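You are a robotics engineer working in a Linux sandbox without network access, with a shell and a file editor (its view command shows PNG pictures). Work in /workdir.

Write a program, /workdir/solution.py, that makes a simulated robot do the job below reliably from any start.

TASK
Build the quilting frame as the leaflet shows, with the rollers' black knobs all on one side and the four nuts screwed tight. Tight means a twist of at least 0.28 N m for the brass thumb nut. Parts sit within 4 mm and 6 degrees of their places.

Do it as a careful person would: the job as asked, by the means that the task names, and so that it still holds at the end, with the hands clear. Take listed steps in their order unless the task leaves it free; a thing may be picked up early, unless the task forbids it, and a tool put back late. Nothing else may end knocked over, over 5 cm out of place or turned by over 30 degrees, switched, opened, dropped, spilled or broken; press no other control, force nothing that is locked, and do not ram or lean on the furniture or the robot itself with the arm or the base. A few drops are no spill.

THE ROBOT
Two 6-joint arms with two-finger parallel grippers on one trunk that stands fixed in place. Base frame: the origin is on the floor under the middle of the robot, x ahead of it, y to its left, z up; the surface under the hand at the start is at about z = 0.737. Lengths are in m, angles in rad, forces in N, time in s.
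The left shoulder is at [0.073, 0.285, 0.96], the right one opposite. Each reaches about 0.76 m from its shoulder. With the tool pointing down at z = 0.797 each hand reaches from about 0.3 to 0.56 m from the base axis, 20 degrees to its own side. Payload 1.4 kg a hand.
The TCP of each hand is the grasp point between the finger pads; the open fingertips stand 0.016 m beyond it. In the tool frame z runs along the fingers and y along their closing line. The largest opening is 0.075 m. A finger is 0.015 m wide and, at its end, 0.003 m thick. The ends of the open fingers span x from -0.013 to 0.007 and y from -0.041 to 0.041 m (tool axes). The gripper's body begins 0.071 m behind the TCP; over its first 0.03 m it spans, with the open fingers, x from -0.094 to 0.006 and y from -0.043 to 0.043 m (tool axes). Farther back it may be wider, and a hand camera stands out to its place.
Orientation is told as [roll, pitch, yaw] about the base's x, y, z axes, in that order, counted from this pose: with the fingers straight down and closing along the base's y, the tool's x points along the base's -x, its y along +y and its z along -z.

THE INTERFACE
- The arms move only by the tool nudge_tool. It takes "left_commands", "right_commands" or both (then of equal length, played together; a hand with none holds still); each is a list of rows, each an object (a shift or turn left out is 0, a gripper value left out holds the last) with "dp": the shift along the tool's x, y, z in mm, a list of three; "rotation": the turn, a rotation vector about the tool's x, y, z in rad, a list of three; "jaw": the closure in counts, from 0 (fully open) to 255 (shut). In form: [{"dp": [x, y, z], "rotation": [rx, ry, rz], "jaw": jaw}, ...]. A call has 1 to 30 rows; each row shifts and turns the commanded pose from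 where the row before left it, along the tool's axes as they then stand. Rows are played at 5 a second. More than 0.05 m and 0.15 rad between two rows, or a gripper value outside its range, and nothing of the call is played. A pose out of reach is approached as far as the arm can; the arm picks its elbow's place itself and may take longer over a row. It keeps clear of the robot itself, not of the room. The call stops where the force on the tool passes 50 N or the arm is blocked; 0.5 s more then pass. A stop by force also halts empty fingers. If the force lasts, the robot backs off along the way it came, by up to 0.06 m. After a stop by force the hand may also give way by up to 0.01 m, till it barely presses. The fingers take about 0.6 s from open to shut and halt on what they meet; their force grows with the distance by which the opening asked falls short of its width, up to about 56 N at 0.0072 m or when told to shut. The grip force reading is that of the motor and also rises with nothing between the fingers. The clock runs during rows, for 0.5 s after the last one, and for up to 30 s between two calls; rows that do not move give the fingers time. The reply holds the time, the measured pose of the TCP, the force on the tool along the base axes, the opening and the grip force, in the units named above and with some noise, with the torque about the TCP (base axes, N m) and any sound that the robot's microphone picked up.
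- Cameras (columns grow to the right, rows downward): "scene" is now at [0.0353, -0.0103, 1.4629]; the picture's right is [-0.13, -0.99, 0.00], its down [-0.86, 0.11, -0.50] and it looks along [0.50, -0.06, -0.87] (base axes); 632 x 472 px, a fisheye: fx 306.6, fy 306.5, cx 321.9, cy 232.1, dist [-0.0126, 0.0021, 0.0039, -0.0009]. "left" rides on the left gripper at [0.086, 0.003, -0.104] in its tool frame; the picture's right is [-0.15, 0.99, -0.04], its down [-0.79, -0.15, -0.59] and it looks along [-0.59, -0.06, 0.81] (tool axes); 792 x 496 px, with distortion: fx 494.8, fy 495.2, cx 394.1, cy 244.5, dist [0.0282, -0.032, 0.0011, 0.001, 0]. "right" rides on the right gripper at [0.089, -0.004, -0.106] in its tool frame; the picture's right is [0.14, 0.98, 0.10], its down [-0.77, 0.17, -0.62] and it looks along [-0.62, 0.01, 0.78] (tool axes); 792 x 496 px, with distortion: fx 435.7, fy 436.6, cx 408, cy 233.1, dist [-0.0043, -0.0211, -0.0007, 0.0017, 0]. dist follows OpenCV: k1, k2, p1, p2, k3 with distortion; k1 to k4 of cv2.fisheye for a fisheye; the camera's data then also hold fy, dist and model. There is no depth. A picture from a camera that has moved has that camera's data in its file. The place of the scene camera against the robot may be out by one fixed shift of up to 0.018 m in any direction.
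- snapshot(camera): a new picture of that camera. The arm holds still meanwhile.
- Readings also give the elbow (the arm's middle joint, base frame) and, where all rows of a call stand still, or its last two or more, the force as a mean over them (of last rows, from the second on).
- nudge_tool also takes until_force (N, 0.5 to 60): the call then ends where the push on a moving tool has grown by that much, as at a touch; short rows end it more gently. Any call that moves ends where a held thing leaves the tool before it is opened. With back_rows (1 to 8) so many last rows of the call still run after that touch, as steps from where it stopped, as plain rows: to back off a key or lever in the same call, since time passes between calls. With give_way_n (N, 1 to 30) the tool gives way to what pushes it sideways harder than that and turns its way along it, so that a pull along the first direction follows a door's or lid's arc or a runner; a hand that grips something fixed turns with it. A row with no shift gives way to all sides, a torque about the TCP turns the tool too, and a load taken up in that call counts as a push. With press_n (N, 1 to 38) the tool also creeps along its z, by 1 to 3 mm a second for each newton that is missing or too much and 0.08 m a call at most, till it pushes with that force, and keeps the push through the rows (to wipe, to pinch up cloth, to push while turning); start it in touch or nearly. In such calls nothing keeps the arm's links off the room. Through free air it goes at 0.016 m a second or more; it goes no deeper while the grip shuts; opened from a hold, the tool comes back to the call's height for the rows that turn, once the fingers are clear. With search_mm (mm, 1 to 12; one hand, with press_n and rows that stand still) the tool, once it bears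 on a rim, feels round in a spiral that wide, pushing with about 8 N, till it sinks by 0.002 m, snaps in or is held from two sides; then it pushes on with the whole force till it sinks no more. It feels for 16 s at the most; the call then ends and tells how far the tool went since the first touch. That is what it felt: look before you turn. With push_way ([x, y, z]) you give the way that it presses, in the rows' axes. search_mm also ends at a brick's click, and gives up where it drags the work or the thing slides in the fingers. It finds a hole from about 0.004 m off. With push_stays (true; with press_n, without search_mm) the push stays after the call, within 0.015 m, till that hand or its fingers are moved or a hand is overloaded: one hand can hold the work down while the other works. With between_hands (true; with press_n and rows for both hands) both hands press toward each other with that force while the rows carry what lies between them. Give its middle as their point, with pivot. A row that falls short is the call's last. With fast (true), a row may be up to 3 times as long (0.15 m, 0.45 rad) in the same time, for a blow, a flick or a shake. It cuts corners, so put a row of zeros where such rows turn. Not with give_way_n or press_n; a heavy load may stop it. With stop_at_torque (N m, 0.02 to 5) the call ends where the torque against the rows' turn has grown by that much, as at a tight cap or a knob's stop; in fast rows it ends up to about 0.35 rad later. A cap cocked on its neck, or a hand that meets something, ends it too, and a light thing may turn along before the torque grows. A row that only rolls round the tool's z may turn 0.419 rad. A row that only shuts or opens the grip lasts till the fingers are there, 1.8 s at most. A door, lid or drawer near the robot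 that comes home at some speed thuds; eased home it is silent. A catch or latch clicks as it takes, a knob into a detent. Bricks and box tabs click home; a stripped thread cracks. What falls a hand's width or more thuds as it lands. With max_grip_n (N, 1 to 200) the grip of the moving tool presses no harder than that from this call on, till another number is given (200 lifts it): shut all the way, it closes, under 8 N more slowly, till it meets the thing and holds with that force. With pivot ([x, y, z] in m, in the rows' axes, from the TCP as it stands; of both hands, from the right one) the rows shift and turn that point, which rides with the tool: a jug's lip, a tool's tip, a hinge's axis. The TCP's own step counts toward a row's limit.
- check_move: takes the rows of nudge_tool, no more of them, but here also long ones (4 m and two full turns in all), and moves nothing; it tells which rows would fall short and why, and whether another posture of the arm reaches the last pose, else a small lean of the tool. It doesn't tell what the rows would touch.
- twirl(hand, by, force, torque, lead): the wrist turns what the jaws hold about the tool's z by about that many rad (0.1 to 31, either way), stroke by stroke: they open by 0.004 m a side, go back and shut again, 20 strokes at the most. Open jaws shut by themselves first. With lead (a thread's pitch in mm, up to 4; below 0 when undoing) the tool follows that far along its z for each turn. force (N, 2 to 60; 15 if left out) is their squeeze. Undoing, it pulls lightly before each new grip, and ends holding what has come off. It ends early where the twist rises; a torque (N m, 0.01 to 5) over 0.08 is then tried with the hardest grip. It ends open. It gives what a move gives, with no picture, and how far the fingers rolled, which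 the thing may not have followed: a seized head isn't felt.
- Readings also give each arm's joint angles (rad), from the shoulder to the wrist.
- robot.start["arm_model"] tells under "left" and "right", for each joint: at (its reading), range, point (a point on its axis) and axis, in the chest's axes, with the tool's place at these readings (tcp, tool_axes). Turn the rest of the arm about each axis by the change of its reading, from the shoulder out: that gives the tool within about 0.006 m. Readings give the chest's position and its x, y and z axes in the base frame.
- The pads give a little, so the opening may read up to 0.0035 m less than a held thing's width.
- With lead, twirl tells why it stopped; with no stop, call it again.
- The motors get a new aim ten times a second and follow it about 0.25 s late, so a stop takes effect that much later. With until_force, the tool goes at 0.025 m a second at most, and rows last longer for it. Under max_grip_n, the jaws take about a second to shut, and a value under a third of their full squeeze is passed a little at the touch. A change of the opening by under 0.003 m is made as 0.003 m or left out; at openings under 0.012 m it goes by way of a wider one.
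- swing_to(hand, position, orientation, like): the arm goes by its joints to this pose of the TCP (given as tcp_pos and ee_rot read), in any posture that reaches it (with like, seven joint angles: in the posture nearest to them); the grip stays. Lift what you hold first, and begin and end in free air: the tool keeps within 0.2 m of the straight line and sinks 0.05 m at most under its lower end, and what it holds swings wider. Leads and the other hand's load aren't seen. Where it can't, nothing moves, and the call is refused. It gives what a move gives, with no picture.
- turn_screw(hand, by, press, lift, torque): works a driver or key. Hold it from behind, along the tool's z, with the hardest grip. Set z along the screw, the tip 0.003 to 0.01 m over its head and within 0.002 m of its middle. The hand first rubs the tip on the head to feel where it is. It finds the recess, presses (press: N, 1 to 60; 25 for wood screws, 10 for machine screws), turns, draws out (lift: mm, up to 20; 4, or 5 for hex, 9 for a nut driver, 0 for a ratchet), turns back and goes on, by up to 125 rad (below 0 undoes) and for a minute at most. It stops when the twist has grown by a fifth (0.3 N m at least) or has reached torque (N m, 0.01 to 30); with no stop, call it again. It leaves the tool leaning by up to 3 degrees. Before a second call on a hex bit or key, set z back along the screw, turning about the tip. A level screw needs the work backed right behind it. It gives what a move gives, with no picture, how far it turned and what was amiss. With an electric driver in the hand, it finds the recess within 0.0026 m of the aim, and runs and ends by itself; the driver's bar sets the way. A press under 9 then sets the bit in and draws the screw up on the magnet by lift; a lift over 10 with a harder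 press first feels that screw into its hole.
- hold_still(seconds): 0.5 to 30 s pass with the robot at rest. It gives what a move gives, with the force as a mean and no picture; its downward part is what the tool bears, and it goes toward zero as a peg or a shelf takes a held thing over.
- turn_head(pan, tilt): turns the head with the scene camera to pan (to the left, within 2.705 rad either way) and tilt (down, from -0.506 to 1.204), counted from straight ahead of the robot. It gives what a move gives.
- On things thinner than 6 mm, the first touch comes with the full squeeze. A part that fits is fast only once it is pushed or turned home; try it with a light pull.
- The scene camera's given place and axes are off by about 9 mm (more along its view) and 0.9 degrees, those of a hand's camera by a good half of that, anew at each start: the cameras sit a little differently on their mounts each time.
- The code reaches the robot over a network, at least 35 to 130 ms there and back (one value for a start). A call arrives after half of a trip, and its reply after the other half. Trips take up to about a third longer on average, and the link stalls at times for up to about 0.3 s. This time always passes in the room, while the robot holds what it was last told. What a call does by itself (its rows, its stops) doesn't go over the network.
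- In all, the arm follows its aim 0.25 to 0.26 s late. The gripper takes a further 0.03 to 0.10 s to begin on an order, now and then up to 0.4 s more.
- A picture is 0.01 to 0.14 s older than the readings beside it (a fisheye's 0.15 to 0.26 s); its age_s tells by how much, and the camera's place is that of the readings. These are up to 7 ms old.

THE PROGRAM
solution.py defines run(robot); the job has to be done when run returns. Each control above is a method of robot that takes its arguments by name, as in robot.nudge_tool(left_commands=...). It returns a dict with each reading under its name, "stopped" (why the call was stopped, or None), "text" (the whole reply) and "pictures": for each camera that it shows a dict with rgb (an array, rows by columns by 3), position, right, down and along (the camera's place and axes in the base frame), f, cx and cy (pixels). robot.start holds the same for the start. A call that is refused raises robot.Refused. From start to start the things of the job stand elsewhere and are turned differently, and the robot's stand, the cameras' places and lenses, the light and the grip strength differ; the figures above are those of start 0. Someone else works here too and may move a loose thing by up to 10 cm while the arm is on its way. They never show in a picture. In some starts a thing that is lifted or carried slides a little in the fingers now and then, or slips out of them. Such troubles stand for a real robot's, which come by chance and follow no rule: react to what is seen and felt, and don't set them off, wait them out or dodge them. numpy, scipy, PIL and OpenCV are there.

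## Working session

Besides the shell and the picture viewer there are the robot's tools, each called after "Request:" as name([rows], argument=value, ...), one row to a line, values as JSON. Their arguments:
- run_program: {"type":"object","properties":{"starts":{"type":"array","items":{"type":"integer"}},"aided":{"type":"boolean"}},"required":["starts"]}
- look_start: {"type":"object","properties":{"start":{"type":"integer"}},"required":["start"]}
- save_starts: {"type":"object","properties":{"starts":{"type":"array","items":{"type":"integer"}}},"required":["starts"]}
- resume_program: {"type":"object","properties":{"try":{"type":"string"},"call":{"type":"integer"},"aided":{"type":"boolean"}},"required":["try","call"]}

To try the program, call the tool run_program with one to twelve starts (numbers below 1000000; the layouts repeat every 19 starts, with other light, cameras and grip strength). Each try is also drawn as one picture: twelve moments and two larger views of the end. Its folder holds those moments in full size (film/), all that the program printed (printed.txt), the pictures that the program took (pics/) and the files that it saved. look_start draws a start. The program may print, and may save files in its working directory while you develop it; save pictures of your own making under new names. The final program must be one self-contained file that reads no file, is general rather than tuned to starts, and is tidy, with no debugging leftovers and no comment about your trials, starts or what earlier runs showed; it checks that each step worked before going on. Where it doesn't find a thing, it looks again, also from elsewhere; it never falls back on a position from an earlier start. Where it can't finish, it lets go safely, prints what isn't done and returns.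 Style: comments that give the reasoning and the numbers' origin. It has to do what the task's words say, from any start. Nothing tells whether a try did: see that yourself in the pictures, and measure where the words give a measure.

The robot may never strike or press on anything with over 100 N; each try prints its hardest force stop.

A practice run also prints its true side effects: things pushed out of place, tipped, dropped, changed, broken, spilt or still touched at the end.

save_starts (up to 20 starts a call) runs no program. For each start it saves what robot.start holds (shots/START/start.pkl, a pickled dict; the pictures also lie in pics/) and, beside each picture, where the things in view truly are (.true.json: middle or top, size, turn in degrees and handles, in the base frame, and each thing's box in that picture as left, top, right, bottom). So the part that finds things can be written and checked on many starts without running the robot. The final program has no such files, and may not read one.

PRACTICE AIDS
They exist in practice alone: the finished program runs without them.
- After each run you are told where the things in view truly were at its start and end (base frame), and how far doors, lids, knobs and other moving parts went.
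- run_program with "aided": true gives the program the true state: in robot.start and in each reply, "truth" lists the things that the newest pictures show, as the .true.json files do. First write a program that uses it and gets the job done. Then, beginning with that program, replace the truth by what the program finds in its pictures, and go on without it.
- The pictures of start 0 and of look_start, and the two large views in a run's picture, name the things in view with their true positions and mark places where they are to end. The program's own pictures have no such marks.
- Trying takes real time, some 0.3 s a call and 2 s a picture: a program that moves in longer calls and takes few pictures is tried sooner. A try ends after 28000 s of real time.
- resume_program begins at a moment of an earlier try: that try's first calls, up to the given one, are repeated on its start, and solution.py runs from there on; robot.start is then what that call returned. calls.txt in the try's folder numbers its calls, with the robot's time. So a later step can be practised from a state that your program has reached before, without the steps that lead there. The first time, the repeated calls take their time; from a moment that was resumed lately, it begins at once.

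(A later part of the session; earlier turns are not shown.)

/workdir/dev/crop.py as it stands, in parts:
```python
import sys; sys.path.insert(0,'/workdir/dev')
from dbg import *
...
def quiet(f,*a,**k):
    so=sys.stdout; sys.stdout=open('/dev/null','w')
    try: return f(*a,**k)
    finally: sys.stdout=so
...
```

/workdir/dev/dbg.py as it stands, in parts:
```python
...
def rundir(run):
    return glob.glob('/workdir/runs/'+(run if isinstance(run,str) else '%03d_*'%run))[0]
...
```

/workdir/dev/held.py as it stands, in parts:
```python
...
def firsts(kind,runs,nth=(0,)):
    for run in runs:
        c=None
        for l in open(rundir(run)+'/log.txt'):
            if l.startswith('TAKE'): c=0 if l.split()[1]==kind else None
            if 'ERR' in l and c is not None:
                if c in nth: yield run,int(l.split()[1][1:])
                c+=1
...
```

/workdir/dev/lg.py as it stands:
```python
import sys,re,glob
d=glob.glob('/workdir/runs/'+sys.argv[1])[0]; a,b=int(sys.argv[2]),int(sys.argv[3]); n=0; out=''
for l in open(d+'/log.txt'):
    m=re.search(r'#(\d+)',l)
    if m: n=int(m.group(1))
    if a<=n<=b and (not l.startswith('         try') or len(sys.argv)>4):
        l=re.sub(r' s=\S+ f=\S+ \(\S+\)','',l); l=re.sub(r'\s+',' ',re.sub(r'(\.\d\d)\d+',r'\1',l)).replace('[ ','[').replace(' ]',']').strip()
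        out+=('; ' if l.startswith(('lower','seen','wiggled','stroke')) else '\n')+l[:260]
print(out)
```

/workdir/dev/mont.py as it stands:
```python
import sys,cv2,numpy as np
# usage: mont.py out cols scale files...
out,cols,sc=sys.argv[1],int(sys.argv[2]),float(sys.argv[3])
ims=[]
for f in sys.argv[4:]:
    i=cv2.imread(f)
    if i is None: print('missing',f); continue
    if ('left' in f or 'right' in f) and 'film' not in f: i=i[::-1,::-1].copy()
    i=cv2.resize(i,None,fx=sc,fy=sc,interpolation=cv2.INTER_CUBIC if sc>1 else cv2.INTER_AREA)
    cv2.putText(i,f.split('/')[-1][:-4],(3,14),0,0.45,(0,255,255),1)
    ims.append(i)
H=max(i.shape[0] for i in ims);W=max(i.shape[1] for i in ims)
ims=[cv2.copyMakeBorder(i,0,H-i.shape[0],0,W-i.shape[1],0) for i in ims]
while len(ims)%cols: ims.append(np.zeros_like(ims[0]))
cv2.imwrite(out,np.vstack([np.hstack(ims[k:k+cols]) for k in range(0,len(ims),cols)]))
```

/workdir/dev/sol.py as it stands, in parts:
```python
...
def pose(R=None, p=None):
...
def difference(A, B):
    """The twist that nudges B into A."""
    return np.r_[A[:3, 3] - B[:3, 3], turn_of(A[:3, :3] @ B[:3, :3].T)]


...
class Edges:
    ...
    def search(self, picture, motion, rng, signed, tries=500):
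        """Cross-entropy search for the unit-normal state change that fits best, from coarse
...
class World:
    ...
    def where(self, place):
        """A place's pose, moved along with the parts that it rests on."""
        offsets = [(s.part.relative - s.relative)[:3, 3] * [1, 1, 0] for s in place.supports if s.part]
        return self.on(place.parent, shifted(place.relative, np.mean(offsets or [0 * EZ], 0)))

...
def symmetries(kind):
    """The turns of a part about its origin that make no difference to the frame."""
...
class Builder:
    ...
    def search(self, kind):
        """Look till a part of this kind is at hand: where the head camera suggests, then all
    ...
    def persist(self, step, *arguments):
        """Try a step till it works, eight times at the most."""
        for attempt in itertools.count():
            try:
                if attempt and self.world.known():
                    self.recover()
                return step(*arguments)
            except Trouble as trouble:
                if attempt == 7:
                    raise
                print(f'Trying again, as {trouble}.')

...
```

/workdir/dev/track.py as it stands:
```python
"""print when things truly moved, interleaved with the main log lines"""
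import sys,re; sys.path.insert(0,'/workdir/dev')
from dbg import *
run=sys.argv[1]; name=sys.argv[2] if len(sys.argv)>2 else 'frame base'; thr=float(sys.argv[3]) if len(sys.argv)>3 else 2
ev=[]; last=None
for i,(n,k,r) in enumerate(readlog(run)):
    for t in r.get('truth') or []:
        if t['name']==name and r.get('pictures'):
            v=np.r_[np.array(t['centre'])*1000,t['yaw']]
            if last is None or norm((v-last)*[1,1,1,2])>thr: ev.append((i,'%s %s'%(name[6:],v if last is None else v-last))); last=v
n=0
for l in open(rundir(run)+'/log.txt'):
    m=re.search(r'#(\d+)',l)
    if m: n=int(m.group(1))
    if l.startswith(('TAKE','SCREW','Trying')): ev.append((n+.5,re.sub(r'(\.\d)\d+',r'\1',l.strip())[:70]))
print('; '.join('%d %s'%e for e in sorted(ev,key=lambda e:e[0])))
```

View /workdir/pics/a.png

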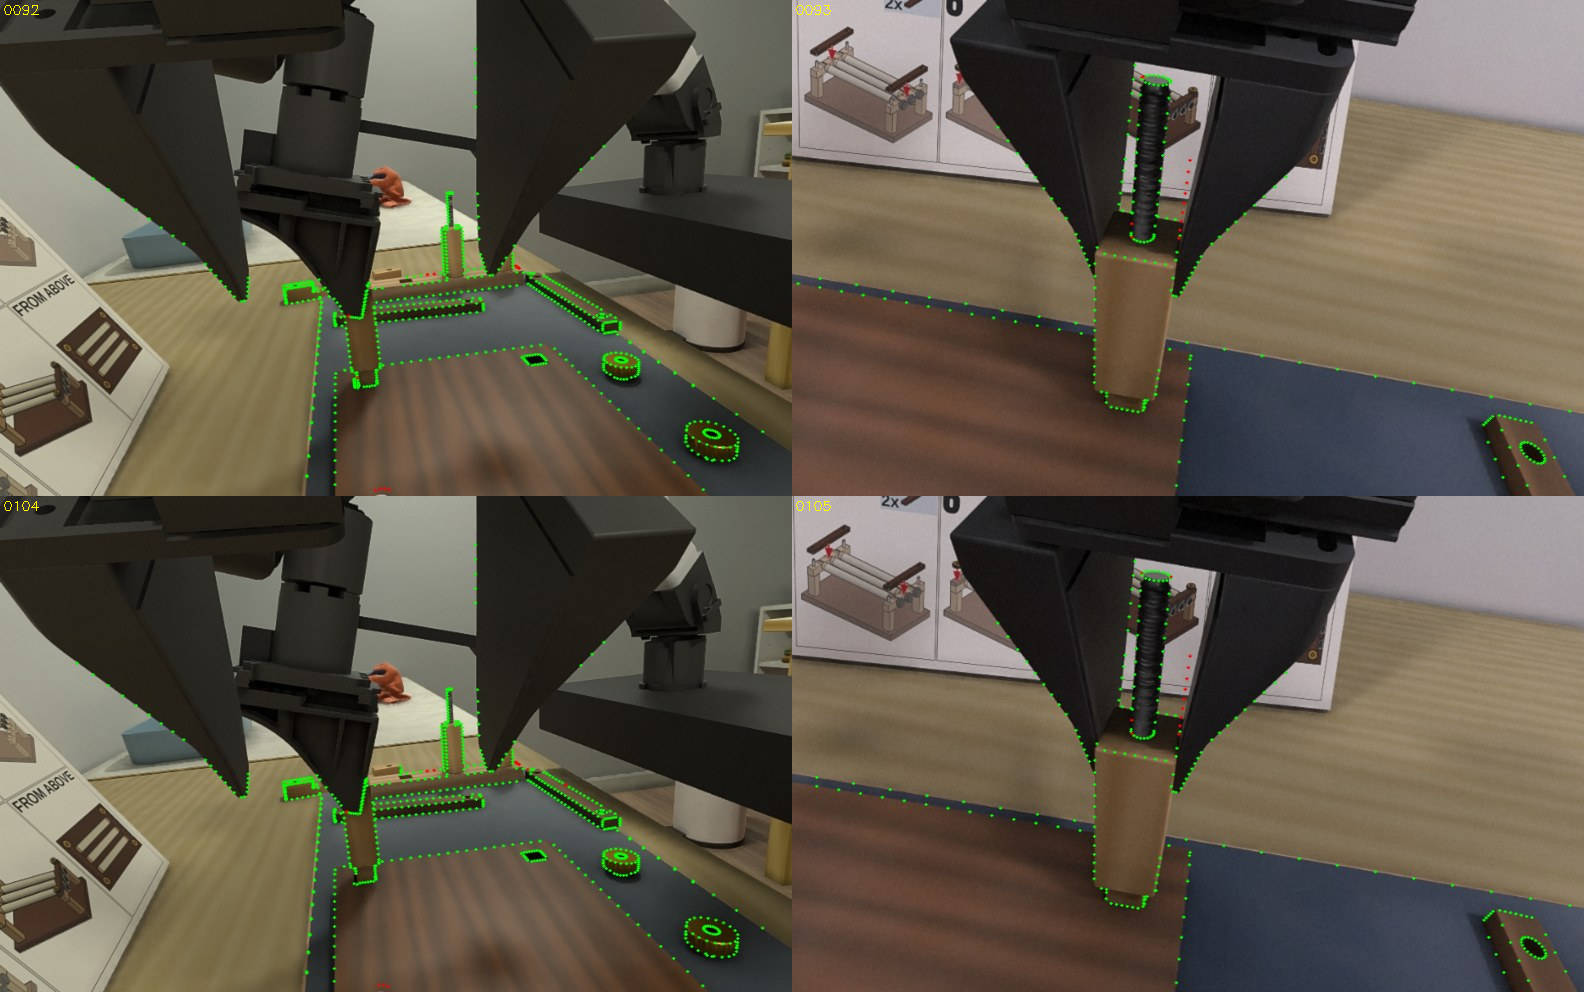

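```bash
cd /workdir && cat > dev/ins.py <<'E'
"""for each insertion: estimated offset before lowering and at each stall"""
import sys,re; sys.path.insert(0,'/workdir/dev')
from crop import *
def off(run,n):
    w,pic=quiet(load,run,n); h=pic.arm.held
    p=min((p for p in w.builder.places if p.kind==h.kind and not p.part),key=lambda p:norm((w.where(p)-h.pose)[:3,3]))
    G=min((w.where(p)@S for S in symmetries(h.kind)),key=lambda G:norm(difference(G,h.pose)[3:])); t=pose(p=-EZ*TENON*w.mm*(h.kind=='leg'))
    d=difference(h.pose@t,G@t)*1000
    return '(%.1f %.1f%s|%.0f)'%(d[0],d[1],' y%.0f'%d[5] if h.kind in BARS else '',d[2])
kinds=sys.argv[1].split(',')
for run in sys.argv[2:]:
    o=''; kind=None; new=True
    for l in open(rundir(run)+'/log.txt'):
        m=re.search(r'look #(\d+)',l)
        if m: n=int(m.group(1))
        if l.startswith('TAKE'): kind=l.split()[1]; new=True; tag=l.split()[2]+l.split()[3][0]
        if kind not in kinds: continue
        try:
            if 'lower' in l and new: o+='\n %s %s%s %s'%(run[9:],kind[0],tag,off(run,n)); new=False
            if l.strip().startswith('seen'): o+=' '+(off(run,n) if float(l.split()[1])>2 else 'in')
        except (AttributeError,ValueError): pass
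        if l.startswith('Trying'): o+=' !'; new=True
    print(o[1:].replace('\n %s'%run[9:],';'),flush=True)
E
(python3 dev/ins.py leg,rail,keeper 029_start{133,134,118,62,139,141} > /tmp/a1.txt 2>&1 &); python3 dev/ins.py leg,rail,keeper 029_start{142,143,144,146,148,73} > /tmp/a2.txt; sleep 10; cat /tmp/a1.txt /tmp/a2.txt
```

```text
 133 l0r (-0.4 -0.4|19) in; l1r (-0.3 0.3|19) (-2.6 -0.6|15) (-2.1 -0.6|15) (-2.0 -0.6|15) (-2.2 -0.7|15) ! ! ! ! ! ! ! ! ! ! ! ! ! !
 134 l0r (0.9 2.0|21) (4.3 1.9|16) (7.5 2.1|16) (8.6 2.3|16) (11.1 2.9|16) !; l0r (0.4 -0.5|20) (5.1 -1.9|16) (5.3 2.3|17) (5.7 4.6|16) (8.7 2.4|17) !; l0r (0.2 0.2|19) (1.6 1.7|17) (1.0 2.3|15) in; l0l (0.6 -0.1|17) (1.5 -0.6|14) in; l1r (1.7 0.6|18) (3.8 0.5|15) in; l2r (-0.3 0.9|19) (4.4 0.7|15) in; l3r (0.2 0.5|17) in; r4l (0.4 0.1 y-1|50) (0.1 0.1 y-1|48) (0.1 0.3 y-1|48) in; r5r (0.6 -0.6 y3|50) (1.6 -0.6 y0|48) (3.1 0.8 y3|44) (4.7 1.3 y3|44) (2.4 0.6 y2|44) (5.5 1.3 y-2|43) !; r5r (-1.0 -0.5 y-1|49) in; k9l (0.2 -0.2 y-0|27) in; k10r (0.0 0.4 y-2|26) in
 118 l0r (0.8 -0.1|18) in; l0l (0.1 -0.3|18) (1.7 -0.1|14) in; l1r (0.6 0.1|18) (5.0 0.8|15) in; l2r (0.7 1.1|20) (5.1 1.6|15) in; l3r (1.1 -0.1|18) (6.1 3.5|15) in; r4l (-0.9 0.4 y3|47) (3.5 0.3 y-8|45) (2.5 -0.1 y-3|46) (2.0 0.1 y0|47) (0.4 -1.0 y-7|42) (3.2 -0.9 y0|35) (5.6 -1.0 y0|30) (0.5 -2.4 y8|23) (5.2 0.8 y1|15) (5.9 2.2 y7|13) !; r4l (1.1 -0.3 y-1|45) (3.4 -3.4 y-3|35) (3.7 -0.5 y3|11) (3.9 0.1 y10|4) in !; r4l (0.5 -0.1 y-4|49) in !; r4l (-0.3 0.1 y3|47) (2.0 -0.5 y-0|43) in !; r4l (0.2 0.4 y1|47) in !; r4l (-0.7 0.2 y2|48) in !; r4l (-0.6 -0.1 y5|48) in !; r4l (0.1 -0.5 y-2|48) in
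 62 l0r (-0.0 -0.6|19) in; l0l (-0.1 0.2|19) in; l1r (-0.6 -0.5|20) in; l2r (-0.5 1.0|19) (1.4 5.1|16) (2.0 5.8|15) (7.8 8.0|16) in; l3r (0.2 -0.2|18) in; r4r (-1.0 1.3 y5|47) (0.5 0.9 y1|31) in in; r5r (0.1 0.2 y3|49) in; k9r (-0.1 -0.1 y-1|26) (-1.1 0.9 y-1|19) in; k10r (0.3 -0.7 y-1|26) in
 139 l0l (-0.2 0.0|17) (6.0 1.0|12) in; l1r (0.2 0.4|19) (2.3 1.3|16) in; l2r (0.3 0.4|19) in; l3r (-0.3 0.9|17) (0.6 0.3|14) in; r4l (-0.6 -0.0 y-4|48) in; r5r (-1.3 -0.5 y0|48) (2.8 1.6 y-1|48) (0.2 1.0 y1|47) (-0.7 -1.1 y8|44) (-0.6 0.7 y4|46) (1.9 0.6 y-3|45) !; r5r (0.3 0.2 y-1|48) in; k9r (-0.1 -126.4 y-3|26); k9l (-0.4 0.2 y-1|25) (-0.9 -0.7 y-3|3) (-1.4 -0.3 y0|3); k10r (-0.5 -0.7 y-4|25) (-0.1 -0.5 y-1|20) in
 141 l0r (-0.2 -0.6|17) in; l1r (0.7 0.0|20) in; l2r (-1.4 2.0|18) in; l3r (-0.3 0.2|19) in; r4l (-0.1 0.8 y2|48) in; r5r (0.7 -0.3 y-1|51) in; k9r (-1.0 2.2 y2|29) (1.2 -1.0 y-0|6) in; k10r (-0.1 0.5 y-2|24) in
 142 l0l (-0.6 0.3|17) in; l1r (-2.6 -0.7|15) (8.0 2.7|15) (7.6 -0.1|15) in; l2r (-0.9 0.3|21) in; l3r (0.3 0.3|17) in; r4l (0.5 0.6 y4|49) in; r5r (0.0 0.2 y-2|47) (4.2 0.5 y-4|46) (1.0 0.5 y-0|13) in !; k9r (3.0 111.9 y-7|15); k9l (-0.9 -0.2 y-1|25) in (0.2 0.3 y6|3); k10r (-86.9 -112.4 y515|-76) !; k10r (-77.7 -109.1 y523|-82) !; k10r (-81.7 -110.6 y527|-79) !; k10r (-76.7 -108.7 y521|-80) !; k10r (-76.1 -110.0 y518|-77) !; k10r (-78.8 -110.9 y522|-76); k10r (-2.3 -2.0 y-0|19) in
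 143 l0r (-0.2 0.4|18) in; l0l (-0.4 0.2|18) (0.6 0.5|10) in; l1r (1.6 1.5|20) (2.2 -0.3|13) in; l2r (0.2 0.3|18) in ! ! ! ! ! ! !; l2l (-0.4 0.1|19) (2.7 -2.2|15) in
 144 l0r (-0.1 -0.2|18) (0.8 0.5|15) in; l1r (0.6 0.1|20) (0.0 0.4|14) in; l2r (-0.2 -1.4|22) in ! ! ! ! ! ! ! ! ! ! ! ! ! !
 146 l0l (-0.6 0.1|18) in; l1r (-0.4 0.8|20) (2.7 2.2|16) in; l2l (0.0 -0.5|21) (1.2 0.3|14) in; l3r (-0.5 -0.2|20) (0.4 0.7|17) (-0.2 0.4|17) (0.0 0.6|17) (-0.8 1.1|17) !; l3r (0.2 -0.3|20) (-0.3 1.5|17) (1.0 2.3|17) (0.8 2.4|17) in; r4l (-0.5 -0.1 y-1|51) in; r5l (0.5 -0.0 y4|49) (0.9 -0.2 y2|49) in; k9l (-1.0 0.2 y-1|26) in; k10r (0.3 0.6 y-0|26) (1.0 1.0 y-1|24) in
 148 l0l (-0.4 -0.2|19) (1.2 0.6|13) in; l1r (0.5 0.0|18) (3.0 5.0|16) (8.9 4.9|16) in; l2r (-0.6 0.9|18) in; l3r (0.3 0.5|19) in; r4l (0.1 0.4 y1|50) (-0.3 0.5 y-1|47) (-0.3 -0.5 y-6|47) in; r5l (-5.8 3.5 y2|44) (7.9 -2.8 y5|49) (9.1 -0.5 y7|49) (10.4 1.2 y15|49) (6.8 -1.7 y5|32) (1.8 0.1 y9|3); k9r (-130.3 -62.4 y-1038|-93); k9l (-0.0 -0.0 y-3|24) in in; k10r (-1.0 -0.1 y-3|25) (3.0 1.1 y0|23) in
 73 l0l (0.3 -1.1|20) (0.1 -1.0|14) in; l1r (-0.4 -0.1|18) in; l2r (-1.3 -1.9|17) in; l3r (-0.7 -0.5|19) in; r4l (-0.7 0.4 y2|51) in; r5r (0.4 -0.4 y-0|51) in; k9l (0.4 0.0 y-3|27) in; k10r (0.1 -0.1 y-0|27) in
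```

```bash
cd /workdir && for s in 118 134 139 148; do python3 dev/track.py 029_start$s 'frame base' 3 | sed 's/ 0\.0;/;/g; s/Trying again, as//g' | cut -c1-1900; echo; done
```

```text
12 base [574. -10. 762. -85.]; 21 TAKE shove rail 7.7 right 55.6 [   9.2 -139.7    0. ] True; 35 TAKE early 25.0 right 50.0; 59 TAKE early 3.3 right 14.1; 73  a rail cannot be put down with this grip.; 83 TAKE early 2.8 right 32.5; 108 TAKE leg 0 right False 15.0; 152 TAKE leg 0 left True 60.0; 191 TAKE leg 1 right True 45.0; 224 base [-3.  1.  0. -1.]; 229 TAKE leg 2 right True 45.0; 276 TAKE leg 3 right True 45.0; 324 TAKE rail 4 left True 30.0; 371 base [-5.  3.  0.  2.]; 377  a rail does not go in.; 381 base [-35.  10.   0.  12.]; 413  a rail does not sit right.; 415 TAKE rail 4 left True 15.0; 447  a rail does not sit right.; 449 TAKE rail 4 left True 15.0; 479  a rail does not sit right.; 481 TAKE rail 4 left True 15.0; 513  a rail does not sit right.; 515 TAKE rail 4 left True 15.0; 543  a rail does not sit right.; 545 TAKE rail 4 left True 15.0; 576  a rail does not sit right.; 578 TAKE rail 4 left True 15.0 0.0

12 base [573.  47. 750. -89.]; 22 TAKE early 2.6 right 42.5; 46 TAKE leg 0 right False 37.5; 96  a leg does not go in.; 127  a leg does not go in.; 155 TAKE leg 0 left True 45.0; 205 TAKE leg 1 right True 45.0; 246 base [-4. -1.  0.  0.]; 251 TAKE leg 2 right True 60.0; 296 TAKE leg 3 right True 22.5; 337 TAKE rail 4 left True 22.5; 379 TAKE rail 5 right True 30.0; 414  a rail does not go in.; 440 TAKE roller 6 left True 15.0; 473 TAKE roller 7 left True 15.0; 504 TAKE roller 8 left True 15.0; 532 TAKE keeper 9 left True 52.5; 561 TAKE keeper 10 right True 22.5; 585 TAKE nut 11 left True 37.5; 612 SCREW left [ 45.   32.2 -57.8]; 734 TAKE nut 12 right True 45.0; 767 SCREW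 right [ 45.  55. -15.]; 915 TAKE nut 13 left True 15.0; 945 SCREW left [  10.    82.7 -117.3]; 1030  the left arm stopped: stopped in row 19 (left hand): ; 1035 SCREW left [  10.    82.8 -117.2]; 1044  the left arm stopped: stopped in row 18 (left hand): ; 1049 SCREW left [  10.    82.8 -117.2]; 1065  the left arm stopped: stopped in row 17 (left hand): ; 1069 SCREW left [  10.    82.8 -117.2]; 1078  the left arm stopped: stopped in row 30 (left hand): ; 1084 SCREW left [  10.    82.8 -117.2]; 1093  the left arm stopped: stopped in row 15 (left hand): ; 1098 SCREW left [  10.    82.8 -117.2]; 1107  the left arm stopped: stopped in row 23 (left hand): ; 1111 SCREW left [  10.    82.8 -117.2]; 1120  the left arm stopped: stopped in row 30 (left hand): ; 1126 SCREW left [  10.    82.9 -117.1] 0.0

11 base [517.  57. 754. -90.]; 24 TAKE early 1.6 right 15.0; 45 TAKE leg 0 left True 67.5; 91 TAKE leg 1 right True 37.5; 127 base [-4. -1.  0.  0.]; 132 TAKE leg 2 right True 52.5; 175 TAKE leg 3 right True 22.5; 217 TAKE rail 4 left True 15.0; 249 TAKE rail 5 right True 22.5; 287  a rail does not go in.; 305 TAKE roller 6 left True 15.0; 331 TAKE roller 7 left True 15.0; 358 TAKE roller 8 left True 15.0; 386 TAKE keeper 9 right False 37.5; 408 TAKE keeper 9 left True 22.5; 443 TAKE keeper 10 right True 15.0; 470 TAKE nut 11 left True 30.0; 498 SCREW left [ 45.   47.4 -72.6]; 586 TAKE nut 12 right True 37.5; 613  a nut does not sit right.; 616 TAKE nut 12 right True 37.5; 638  a nut does not sit right.; 641 TAKE nut 12 right True 37.5; 665  a nut does not sit right.; 668 TAKE nut 12 right True 37.5; 682  the base is no longer where it was.; 711  a nut does not sit right.; 715 TAKE nut 12 right True 37.5; 745  a nut does not sit right.; 748 TAKE nut 12 right True 37.5; 775  a nut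 does not sit right.; 778 TAKE nut 12 right True 37.5 0.0

11 base [539. 118. 756. -91.]; 19 TAKE early 1.6 left 15.0; 39 TAKE leg 0 left True 60.0; 79 TAKE leg 1 right True 45.0; 130 base [ 0. -4.  0. -1.]; 130 TAKE leg 2 right True 67.5; 176 TAKE leg 3 right True 30.0; 214 TAKE rail 4 left True 22.5; 250 TAKE rail 5 left True 37.5; 277 base [3. 0. 0. 1.]; 283 base [ 3. -1.  0.  1.]; 299 base [-7.  4.  0. -2.]; 303 TAKE roller 6 left True 15.0; 335 TAKE roller 7 left True 15.0; 364 TAKE roller 8 left True 15.0; 398 TAKE keeper 9 right False 22.5; 422 TAKE keeper 9 left True 15.0; 451 TAKE keeper 10 right True 30.0; 484 TAKE nut 11 left True 37.5; 513 SCREW left [ 45.   43.8 -56.2]; 640 TAKE nut 12 right True 45.0; 671 SCREW right [55.  72.2  7.2]; 851 TAKE nut 13 left True 15.0; 878 SCREW left [  10.    92.5 -107.5]; 965  the left arm stopped: stopped in row 20 (left hand): ; 970 SCREW left [  10.    92.5 -107.5]; 973 base [-3. -1.  0. -1.]; 979  the left arm stopped: stopped in row 20 (left hand): ; 983 SCREW left [  10.    92.5 -107.5] 4.3e-05; 992  the left arm stopped: stopped in row 22 (left hand): ; 997 SCREW left [  10.    92.5 -107.5] -2.6e-05; 1006  the left arm stopped: stopped in row 23 (left hand): ; 1011 SCREW left [  10.    92.5 -107.5] -8.3e-05; 1023 TAKE nut 14 left True 22.5; 1060 SCREW left [  40.    32.9 -107.1]; 1158 SCREW left [ 45.   43.7 -56.3] 4.1e-05; 1184 SCREW right [55.  72.4  7.4]; 1204 base [-3. 10.  0.  0.]; 1213  the grip missed a nut on its stud.; 1223 SCREW right [ 45.   81.4 -18.6]; 1252  the grip missed a nut on its stud.; 1260 SCREW left [ 45.   16.9 -73.1]; 1264 base [-19.  37.   0.  -6.]; 1318 base [-2.  2.  0. -1.]; 1318 SCREW left [  10.  100. -100.]; 1340 base [-13.  -3.   0.  -6.]; 1340 SCREW left [  10.   65. -135.] 1.5e-06
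```

```bash
cd /workdir && grep -h 'try roller' runs/029_start*/log.txt | awk -F'[][]' '{printf "%s | ", $4; if (NR%6==0) print ""}' | sed 's/\(\.[0-9][0-9]\), \([0-9]*\)\.[0-9]*, \(-\?[0-9]*\)\.[0-9]*/\1 \3/g'; grep -n 'TAKE roller' -A12 runs/029_start142/log.txt | tail -14 | cut -c1-180; ls runs/029_start142/dbg | head -8; python3 dev/mont.py pics/a.png 2 1 runs/029_start142/dbg/001{2,3}.jpg runs/029_start142/film.png
```

```text
0.85 22 | 0.83 21 | 0.85 20 | 0.84 18 | 0.88 18 | 0.88 17 | 
0.86 20 | 0.85 18 | 0.87 21 | 0.86 18 | 0.87 21 | 0.85 18 | 
0.88 19 | 0.87 16 | 0.88 18 | 0.88 16 | 0.88 19 | 0.88 16 | 
0.85 19 | 0.84 18 | 0.83 19 | 0.81 18 | 0.84 22 | 0.82 19 | 
0.86 19 | 0.71 16 | 0.86 19 | 0.85 17 | 0.86 19 | 0.86 18 | 
0.85 22 | 0.83 20 | 0.85 22 | 0.79 18 | 0.85 23 | 0.68 13 | 
0.5, 92.45, -6.17 | 0.5, 95.21, -4.08 | 0.46 -13 | 0.55 -8 | 0.02 -34 | 0.08 -20 | 
0.48 -12 | 0.17 -20 | 0.06 -33 | 0.03 -62 | 0.51 -6 | 0.5, 93.23, -5.75 | 
0.52 4 | 0.54 -8 | 0.12 -45 | 0.09 -52 | 0.48 -13 | 0.45 -15 | 
0.06 -45 | 0.05 -60 | 0.51 3 | 0.59 11 | 0.85 23 | 0.56 5 | 
0.85 23 | 0.62 7 | 0.86 24 | 0.6, 89.86, 8.0 | 0.88 17 | 0.87 15 | 
0.88 15 | 0.87 14 | 0.88 19 | 0.88 15 | 0.88 18 | 0.87 16 | 
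0.87 21 | 0.86 18 | 0.86 22 | 0.84 19 | 0.86 18 | 0.85 16 | 
0.86 22 | 0.86 20 | 0.87 24 | 0.84 21 | 0.86 22 | 0.57 2 | 
0.87 22 | 0.59 5 | 0.87 24 | 0.64 8 | 0.87 18 | 0.86 16 | 
0.86 19 | 0.84 17 | 0.85 23 | 0.83 21 | 348-  look #355 scene cam 0.1mm 0.01deg s=0.9410 f=0.00 (0.5s)  leg2:0.59/6 leg3:0.65/11 rol10:0.58/69
349:TAKE roller 8 left True 15.017652159763921 0.022678149457398353
350-  look #358 left cam 0.1mm 0.05deg s=0.9410 f=0.84 (0.1s) 
351-  look #360 left cam 0.7mm 0.02deg s=0.9411 f=0.85 (0.1s) 
352-  look #366 left cam 0.7mm 0.09deg s=0.9411 f=0.69 (0.1s)  rol10:0.81/28 ERR[-20.2  -0.   -0.7] tilt 43/3.3
353-  look #369 left cam 1.8mm 0.52deg s=0.9416 f=0.68 (0.2s)  rol10:0.84/25 ERR[ -0.7 -17.1   0.1] tilt 44/1.2
354-  look #371 left cam 0.9mm 0.15deg s=0.9417 f=0.70 (0.2s)  rol10:0.82/25 ERR[ -0.3 -15.8  -0.1] tilt 44/1.2
355-  look #376 left cam 1.4mm 0.17deg s=0.9417 f=0.69 (0.3s)  rol10:0.84/25 ERR[ -0.1 -16.7  -0. ] tilt 43/0.1
356-  look #381 left cam 0.8mm 0.14deg s=0.9418 f=0.67 (0.3s)  rol10:0.83/25 ERR[ -0.9 -15.9   0.3] tilt 43/1.3
357-      lower 7.0 8.3
358-      lower -2.7 4.8
359-  look #388 left cam 4.3mm 0.28deg s=0.9417 f=0.70 (0.4s)  leg2:0.17/12 rol10:0.82/27[-3.3 -0.1  0.8][-0.  -3.3 -0.1] ERR[ -1.  -12.7  -1. ] tilt 42/3.4
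360-      seen 8.3
361-      wiggled 7.5
0006.jpg
0006.pkl
0008.jpg
0008.pkl
0011.jpg
0011.pkl
0013.jpg
0013.pkl
missing runs/029_start142/dbg/0012.jpg[ WARN:0@0.010] global loadsave.cpp:275 findDecoder imread_('runs/029_start142/dbg/0012.jpg'): can't open/read file: check file path/integrity
```

```bash
cd /workdir && grep 'try roller' runs/029_start142/log.txt | cut -c10-80 | head -30; python3 dev/mont.py pics/a.png 2 1 runs/029_start142/dbg/{0013,0358,0388,0355}.jpg
```

```text
try roller [0.51, 0.37] [0.85, 95.25, 22.78] True
try roller [0.51, 0.37] [0.83, 68.71, 20.22] True
try roller [0.51, 0.43] [0.85, 96.46, 22.93] True
try roller [0.51, 0.43] [0.79, 78.46, 18.65] True
try roller [0.51, 0.48] [0.85, 96.31, 23.51] True
try roller [0.51, 0.48] [0.68, 90.48, 13.66] True
try roller [0.51, 0.48] [0.5, 92.45, -6.17] True
try roller [0.51, 0.48] [0.5, 95.21, -4.08] True
try roller [0.46, 0.48] [0.46, 78.89, -13.98] True
try roller [0.46, 0.48] [0.55, 92.34, -8.03] True
try roller [0.73, 0.27] [0.02, 47.84, -34.88] True
try roller [0.73, 0.27] [0.08, 22.43, -20.26] True
try roller [0.72, 0.01] [0.48, 29.35, -12.97] True
try roller [0.72, -0.06] [0.17, 27.13, -20.86] True
try roller [0.72, -0.06] [0.06, 45.83, -33.47] True
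try roller [0.59, -0.32] [0.03, 80.75, -62.71] False
try roller [0.51, 0.48] [0.51, 91.45, -6.11] True
try roller [0.51, 0.48] [0.5, 93.23, -5.75] True
try roller [0.46, 0.49] [0.52, 51.52, 4.12] True
try roller [0.46, 0.49] [0.54, 91.75, -8.39] True
try roller [0.61, 0.49] [0.12, 66.33, -45.88] True
try roller [0.61, 0.49] [0.09, 76.28, -52.07] True
try roller [0.71, 0.01] [0.48, 33.91, -13.7] True
try roller [0.72, -0.06] [0.45, 32.96, -15.62] True
try roller [0.72, -0.06] [0.06, 56.71, -45.38] True
try roller [0.59, -0.32] [0.05, 76.67, -60.29] False
try roller [0.51, 0.48] [0.51, 66.98, 3.87] True
try roller [0.51, 0.48] [0.59, 57.5, 11.79] True
```

View /workdir/pics/a.png

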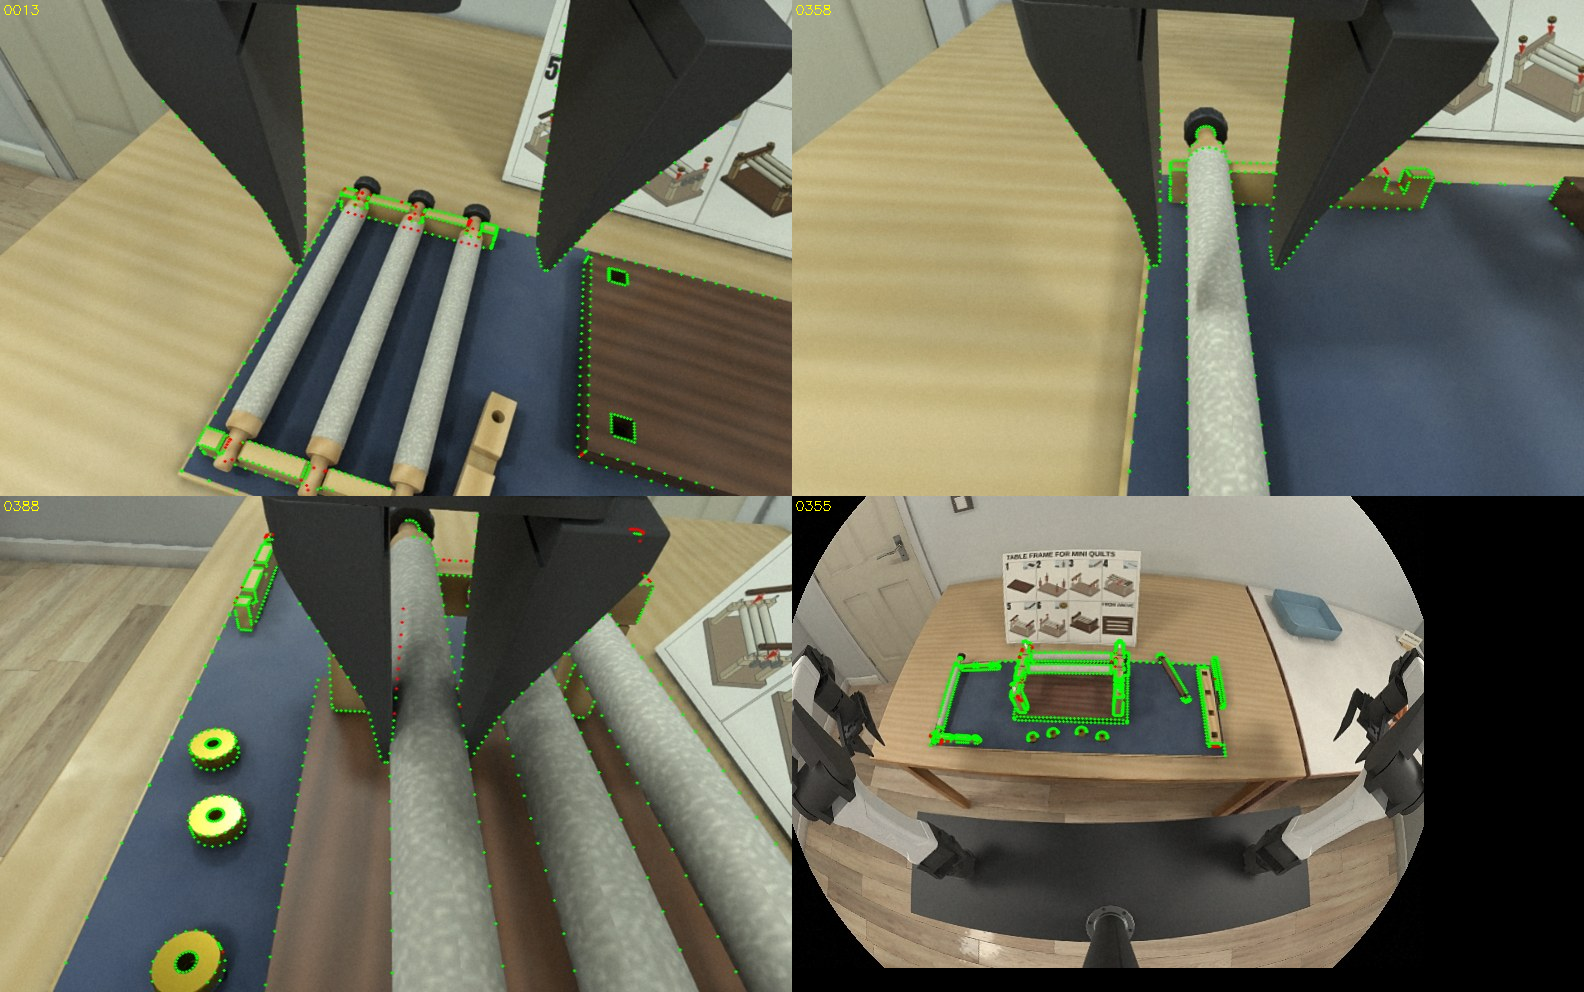

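```bash
cd /workdir && grep -n 'Trying\|TAKE' runs/029_start142/log.txt | cut -c1-70 | sed -n 6,22p; python3 dev/lg.py 029_start142 325 338 | cut -c1-200; python3 dev/lg.py 029_start142 448 480 | cut -c1-220
```

```text
230:TAKE rail 5 right True 37.50000000007467 0.01881626833587373
255:TAKE roller 6 left True 15.000000000213843 0.02267041172935125
270:TAKE roller 7 left True 15.000000000213843 0.022680870961156185
283:TAKE roller 8 left True 15.000000000213843 0.022683478005074652
288:Trying again, as the left arm stopped: stopped in row 8 (left hand
345:TAKE roller 8 left True 15.010369281373645 0.022677722802687084
347:Trying again, as a roller has moved.
349:TAKE roller 8 left True 15.017652159763921 0.022678149457398353
373:Trying again, as a roller does not go in.
392:TAKE keeper 9 right False 45.00028850635514 0.018838027794618864
397:Trying again, as the hand does not get to a keeper.
399:TAKE keeper 9 right False 45.00028525285849 0.018837881566066906
409:TAKE keeper 9 left True 22.50000000013835 0.01884593236421165
430:TAKE keeper 10 right False 22.500000000138336 0.011308086798720534
442:Trying again, as a keeper is not where it was expected.
448:TAKE keeper 10 right False 15.000000000213843 0.011291571336516891
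459:Trying again, as a keeper is not where it was expected.

look #328 left cam 0.8mm 0.12deg rol10:0.83/44 ERR[-7.3 -1.9 -0.5] tilt 11/0.6
#329 nudge_tool: stopped in row 8 (left hand): the held thing left the tool; the commanded pose is now the measured one stopped in row 8 (left hand): the held thing left the tool; the commanded pose i
Trying again, as the left arm stopped: stopped in row 8 (left hand): the held thing left the tool; the commanded pose is now the measured one.
look #333 scene cam 1.2mm 0.06deg boa0:0.63/318 leg2:0.57/6 leg3:0.65/11
look #334 scene cam 0.4mm 0.02deg boa0:0.63/317 leg2:0.57/6 leg3:0.63/11
look #337 left cam 1.3mm 0.14deg rol8:0.50/8

look #448 right cam 0.9mm 0.20deg leg3:0.54/17 rol8:0.61/31
look #455 right cam 1.1mm 0.34deg rai6:0.65/10 kee11:0.89/32 ERR[2.1 4.4 -0.3] tilt 0/0.3
look #457 right cam 3.7mm 0.25deg leg3:0.63/30 rol8:0.56/32 kee11:0.88/32 ERR[0.2 2.5 -1.] tilt 0/0.7; lower -1.2 0.2; lower -3.0 0.2
look #463 right cam 1.5mm 0.03deg leg3:0.56/15 rol8:0.62/37 kee11:0.87/54[-0.8 -4. -0.5][0. 0. 1.3]
TAKE keeper 9 left True 22.50 0.01
look #469 left cam 1.0mm 0.49deg leg2:0.58/21
look #471 left cam 0.3mm 0.18deg leg3:0.64/23
look #478 left cam 0.4mm 0.16deg leg2:0.62/21 kee11:0.82/78 ERR[0.6 2.2 -0.] tilt 0/0.4
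look #480 left cam 1.4mm 0.07deg bas1:0.49/16 rai7:0.57/17 rol10:0.52/21 kee11:0.82/73 ERR[-2.3 2.9 0.3] tilt 0/0.5
```

```bash
cd /workdir && for f in runs/029_start*/log.txt; do awk -v f=${f:14:3} '/^TAKE|^SCREW/{last=$1" "$2" "$3" "$4} /^Trying|^Giving/{s=$0; sub(/Trying again, as /,"",s); sub(/; the command.*/,"",s); sub(/the (left|right) arm stopped: stopped in/,"",s); sub(/ \((left|right) hand\): the held thing/,"",s); if(last!=pl) printf "\n%s %s:",f,last; pl=last; printf " %s",s}' $f; done | grep -v '^133\|^144\|^143' | cut -c1-330; echo; python3 dev/lg.py 029_start146 890 1030 | cut -c1-160 | head -30
```

```text
118 TAKE early 3.307192136544466 right: a rail cannot be put down with this grip.
118 TAKE rail 4 left: a rail does not go in. a rail does not sit right. a rail does not sit right. a rail does not sit right. a rail does not sit right. a rail does not sit right. a rail does not sit right. Giving up, as a rail does not sit right.
134 TAKE leg 0 right: a leg does not go in. a leg does not go in.
134 TAKE rail 5 right: a rail does not go in.
134 SCREW left [ 10.:  row 19 left the tool  row 18 left the tool  row 17 left the tool  row 30 left the tool  row 15 left the tool  row 23 left the tool  row 30 left the tool Giving up, as  row 21 left the tool
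139 TAKE rail 5 right: a rail does not go in.
139 TAKE nut 12 right: a nut does not sit right. a nut does not sit right. a nut does not sit right. the base is no longer where it was. a nut does not sit right. a nut does not sit right. a nut does not sit right. Giving up, as the base is no longer where it was.
141 SCREW left [ 25.:  row 24 left the tool
141 TAKE nut 14 right: a nut has moved. the hand does not get to a nut. a nut is no longer where it was. no nut is to be seen. no nut is to be seen. no nut is to be seen. no nut is to be seen. Giving up, as no nut is to be seen.
142 TAKE roller 8 left:  row 8 left the tool a roller has moved. a roller does not go in.
142 TAKE keeper 9 right: the hand does not get to a keeper.
142 TAKE keeper 10 right: a keeper is not where it was expected. a keeper is not where it was expected. a keeper is not where it was expected. a keeper is not where it was expected. a keeper is not where it was expected.
142 TAKE nut 12 right:  row 6 left the tool
142 TAKE nut 12 left:  row 6 left the tool  row 10 left the tool
142 SCREW left [ 10.:  row 20 left the tool
142 TAKE nut 14 right: the hand does not get to a nut. a nut is no longer where it was.
146 TAKE leg 3 right: a leg does not go in.
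146 SCREW left [ 10.:  row 22 left the tool  row 19 left the tool  row 19 left the tool  row 27 left the tool  row 18 left the tool  row 18 left the tool  row 17 left the tool  row 18 left the tool  row 19 left the tool  row 16 left the tool Giving up, as  row 18 left the tool
148 SCREW left [ 10.:  row 20 left the tool  row 20 left the tool  row 22 left the tool  row 23 left the tool
148 SCREW right [55. 72.4: the grip missed a nut on its stud.
148 SCREW right [ 45.: the grip missed a nut on its stud.
73/ SCREW left [ 10.:  row 30 left the tool
73/ TAKE nut 12 right: the hand does not get to a nut. a nut is no longer where it was. a nut is not where it was expected.
73/ TAKE nut 14 left: the hand does not get to a nut.


look #893 left cam 0.3mm 0.02deg; stroke 11 0.3 -0.1
look #900 left cam 1.1mm 0.20deg; stroke 12 0.0 -0.8
look #907 left cam 1.2mm 0.15deg rol8:0.64/15
#910 nudge_tool: stopped in row 22 (left hand): the held thing left the tool; the commanded pose is now the measured one stopped in row 22 (left hand): the held
Trying again, as the left arm stopped: stopped in row 22 (left hand): the held thing left the tool; the commanded pose is now the measured one.
look #915 scene cam 1.4mm 0.06deg
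SCREW left [10. 96.6 -103.4] -0.00
look #918 left cam 2.5mm 0.62deg
look #921 left cam 1.0mm 0.46deg rol8:0.62/14
#924 nudge_tool: stopped in row 19 (left hand): the held thing left the tool; the commanded pose is now the measured one stopped in row 19 (left hand): the held
Trying again, as the left arm stopped: stopped in row 19 (left hand): the held thing left the tool; the commanded pose is now the measured one.
look #928 scene cam 0.7mm 0.06deg
SCREW left [10. 96.6 -103.4] -0.00
look #931 left cam 1.7mm 0.40deg
look #934 left cam 0.7mm 0.43deg
#937 nudge_tool: stopped in row 19 (left hand): the held thing left the tool; the commanded pose is now the measured one stopped in row 19 (left hand): the held
Trying again, as the left arm stopped: stopped in row 19 (left hand): the held thing left the tool; the commanded pose is now the measured one.
look #942 scene cam 0.4mm 0.05deg
SCREW left [10. 96.6 -103.4] -0.00
look #945 left cam 1.8mm 0.42deg
look #948 left cam 0.7mm 0.45deg; stroke 0 -0.1 -0.8
look #955 left cam 1.6mm 0.38deg
TAKE nut 14 left True 15.00 0.02
look #961 left cam 1.2mm 0.31deg
look #963 left cam 0.1mm 0.07deg
look #969 left cam 0.3mm 0.15deg nut14:0.86/46 ERR[-2.9 -0.6 -0.1] tilt 0/0.4
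look #971 left cam 1.9mm 0.36deg nut14:0.79/45 ERR[0.1 -0.8 0.6] tilt 0/0.3
look #973 left cam 1.1mm 0.09deg nut14:0.82/50 ERR[-0.6 -0.9 0.5] tilt 1/0.4
look #975 left cam 2.3mm 0.31deg nut14:0.82/50 ERR[0.1 -0.8 0.4] tilt 0/0.7
```

```bash
cd /workdir && wc -l src/*.py && ls runs dev && df -h . | tail -1
```

```text
   310 src/a_geom.py
   170 src/b_pic.py
   317 src/c_arm.py
   317 src/d_world.py
   216 src/e_find.py
   442 src/f_plan.py
   648 src/g_job.py
  2420 total
dev:
__pycache__
ba.py
ba5.pkl
bandfit.py
build.sh
cal1.py
cal2.py
cal3.py
calib.py
colour.py
crop.py
dbg.py
dims.py
dry.py
ed.py
find2.py
find3.py
find4.py
findset.py
findtest.py
fit0.py
grip.py
grip2.py
grip3.py
handview.py
held.py
ins.py
jlog.py
jlog2.py
kin.py
lg.py
mock.py
mont.py
moved.py
plantest.py
poses5.pkl
quant.py
sliptest.py
sol.py
stats.py
stroketest.py
stub.py
t1.py
tab.py
tip.py
tone.py
track.py
truthlog.py
vis0.py

runs:
002_start1
021_start76
021_start77
021_start80
021_start81
021_start84
021_start85
021_start86
021_start87
021_start88
021_start89
021_start91
021_start92
022_start102
022_start107
022_start109
022_start112
022_start95
022_start97
023_start116
023_start121
023_start126
023_start128
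023_start131
023_start132
024_start0
025_start2
027_start4
028_start118
028_start61
028_start62
028_start65
028_start73
028_start96
029_start118
029_start133
029_start134
029_start139
029_start141
029_start142
029_start143
029_start144
029_start146
029_start148
029_start62
029_start73
/dev/vda        252G   11G   72G  13% /
```

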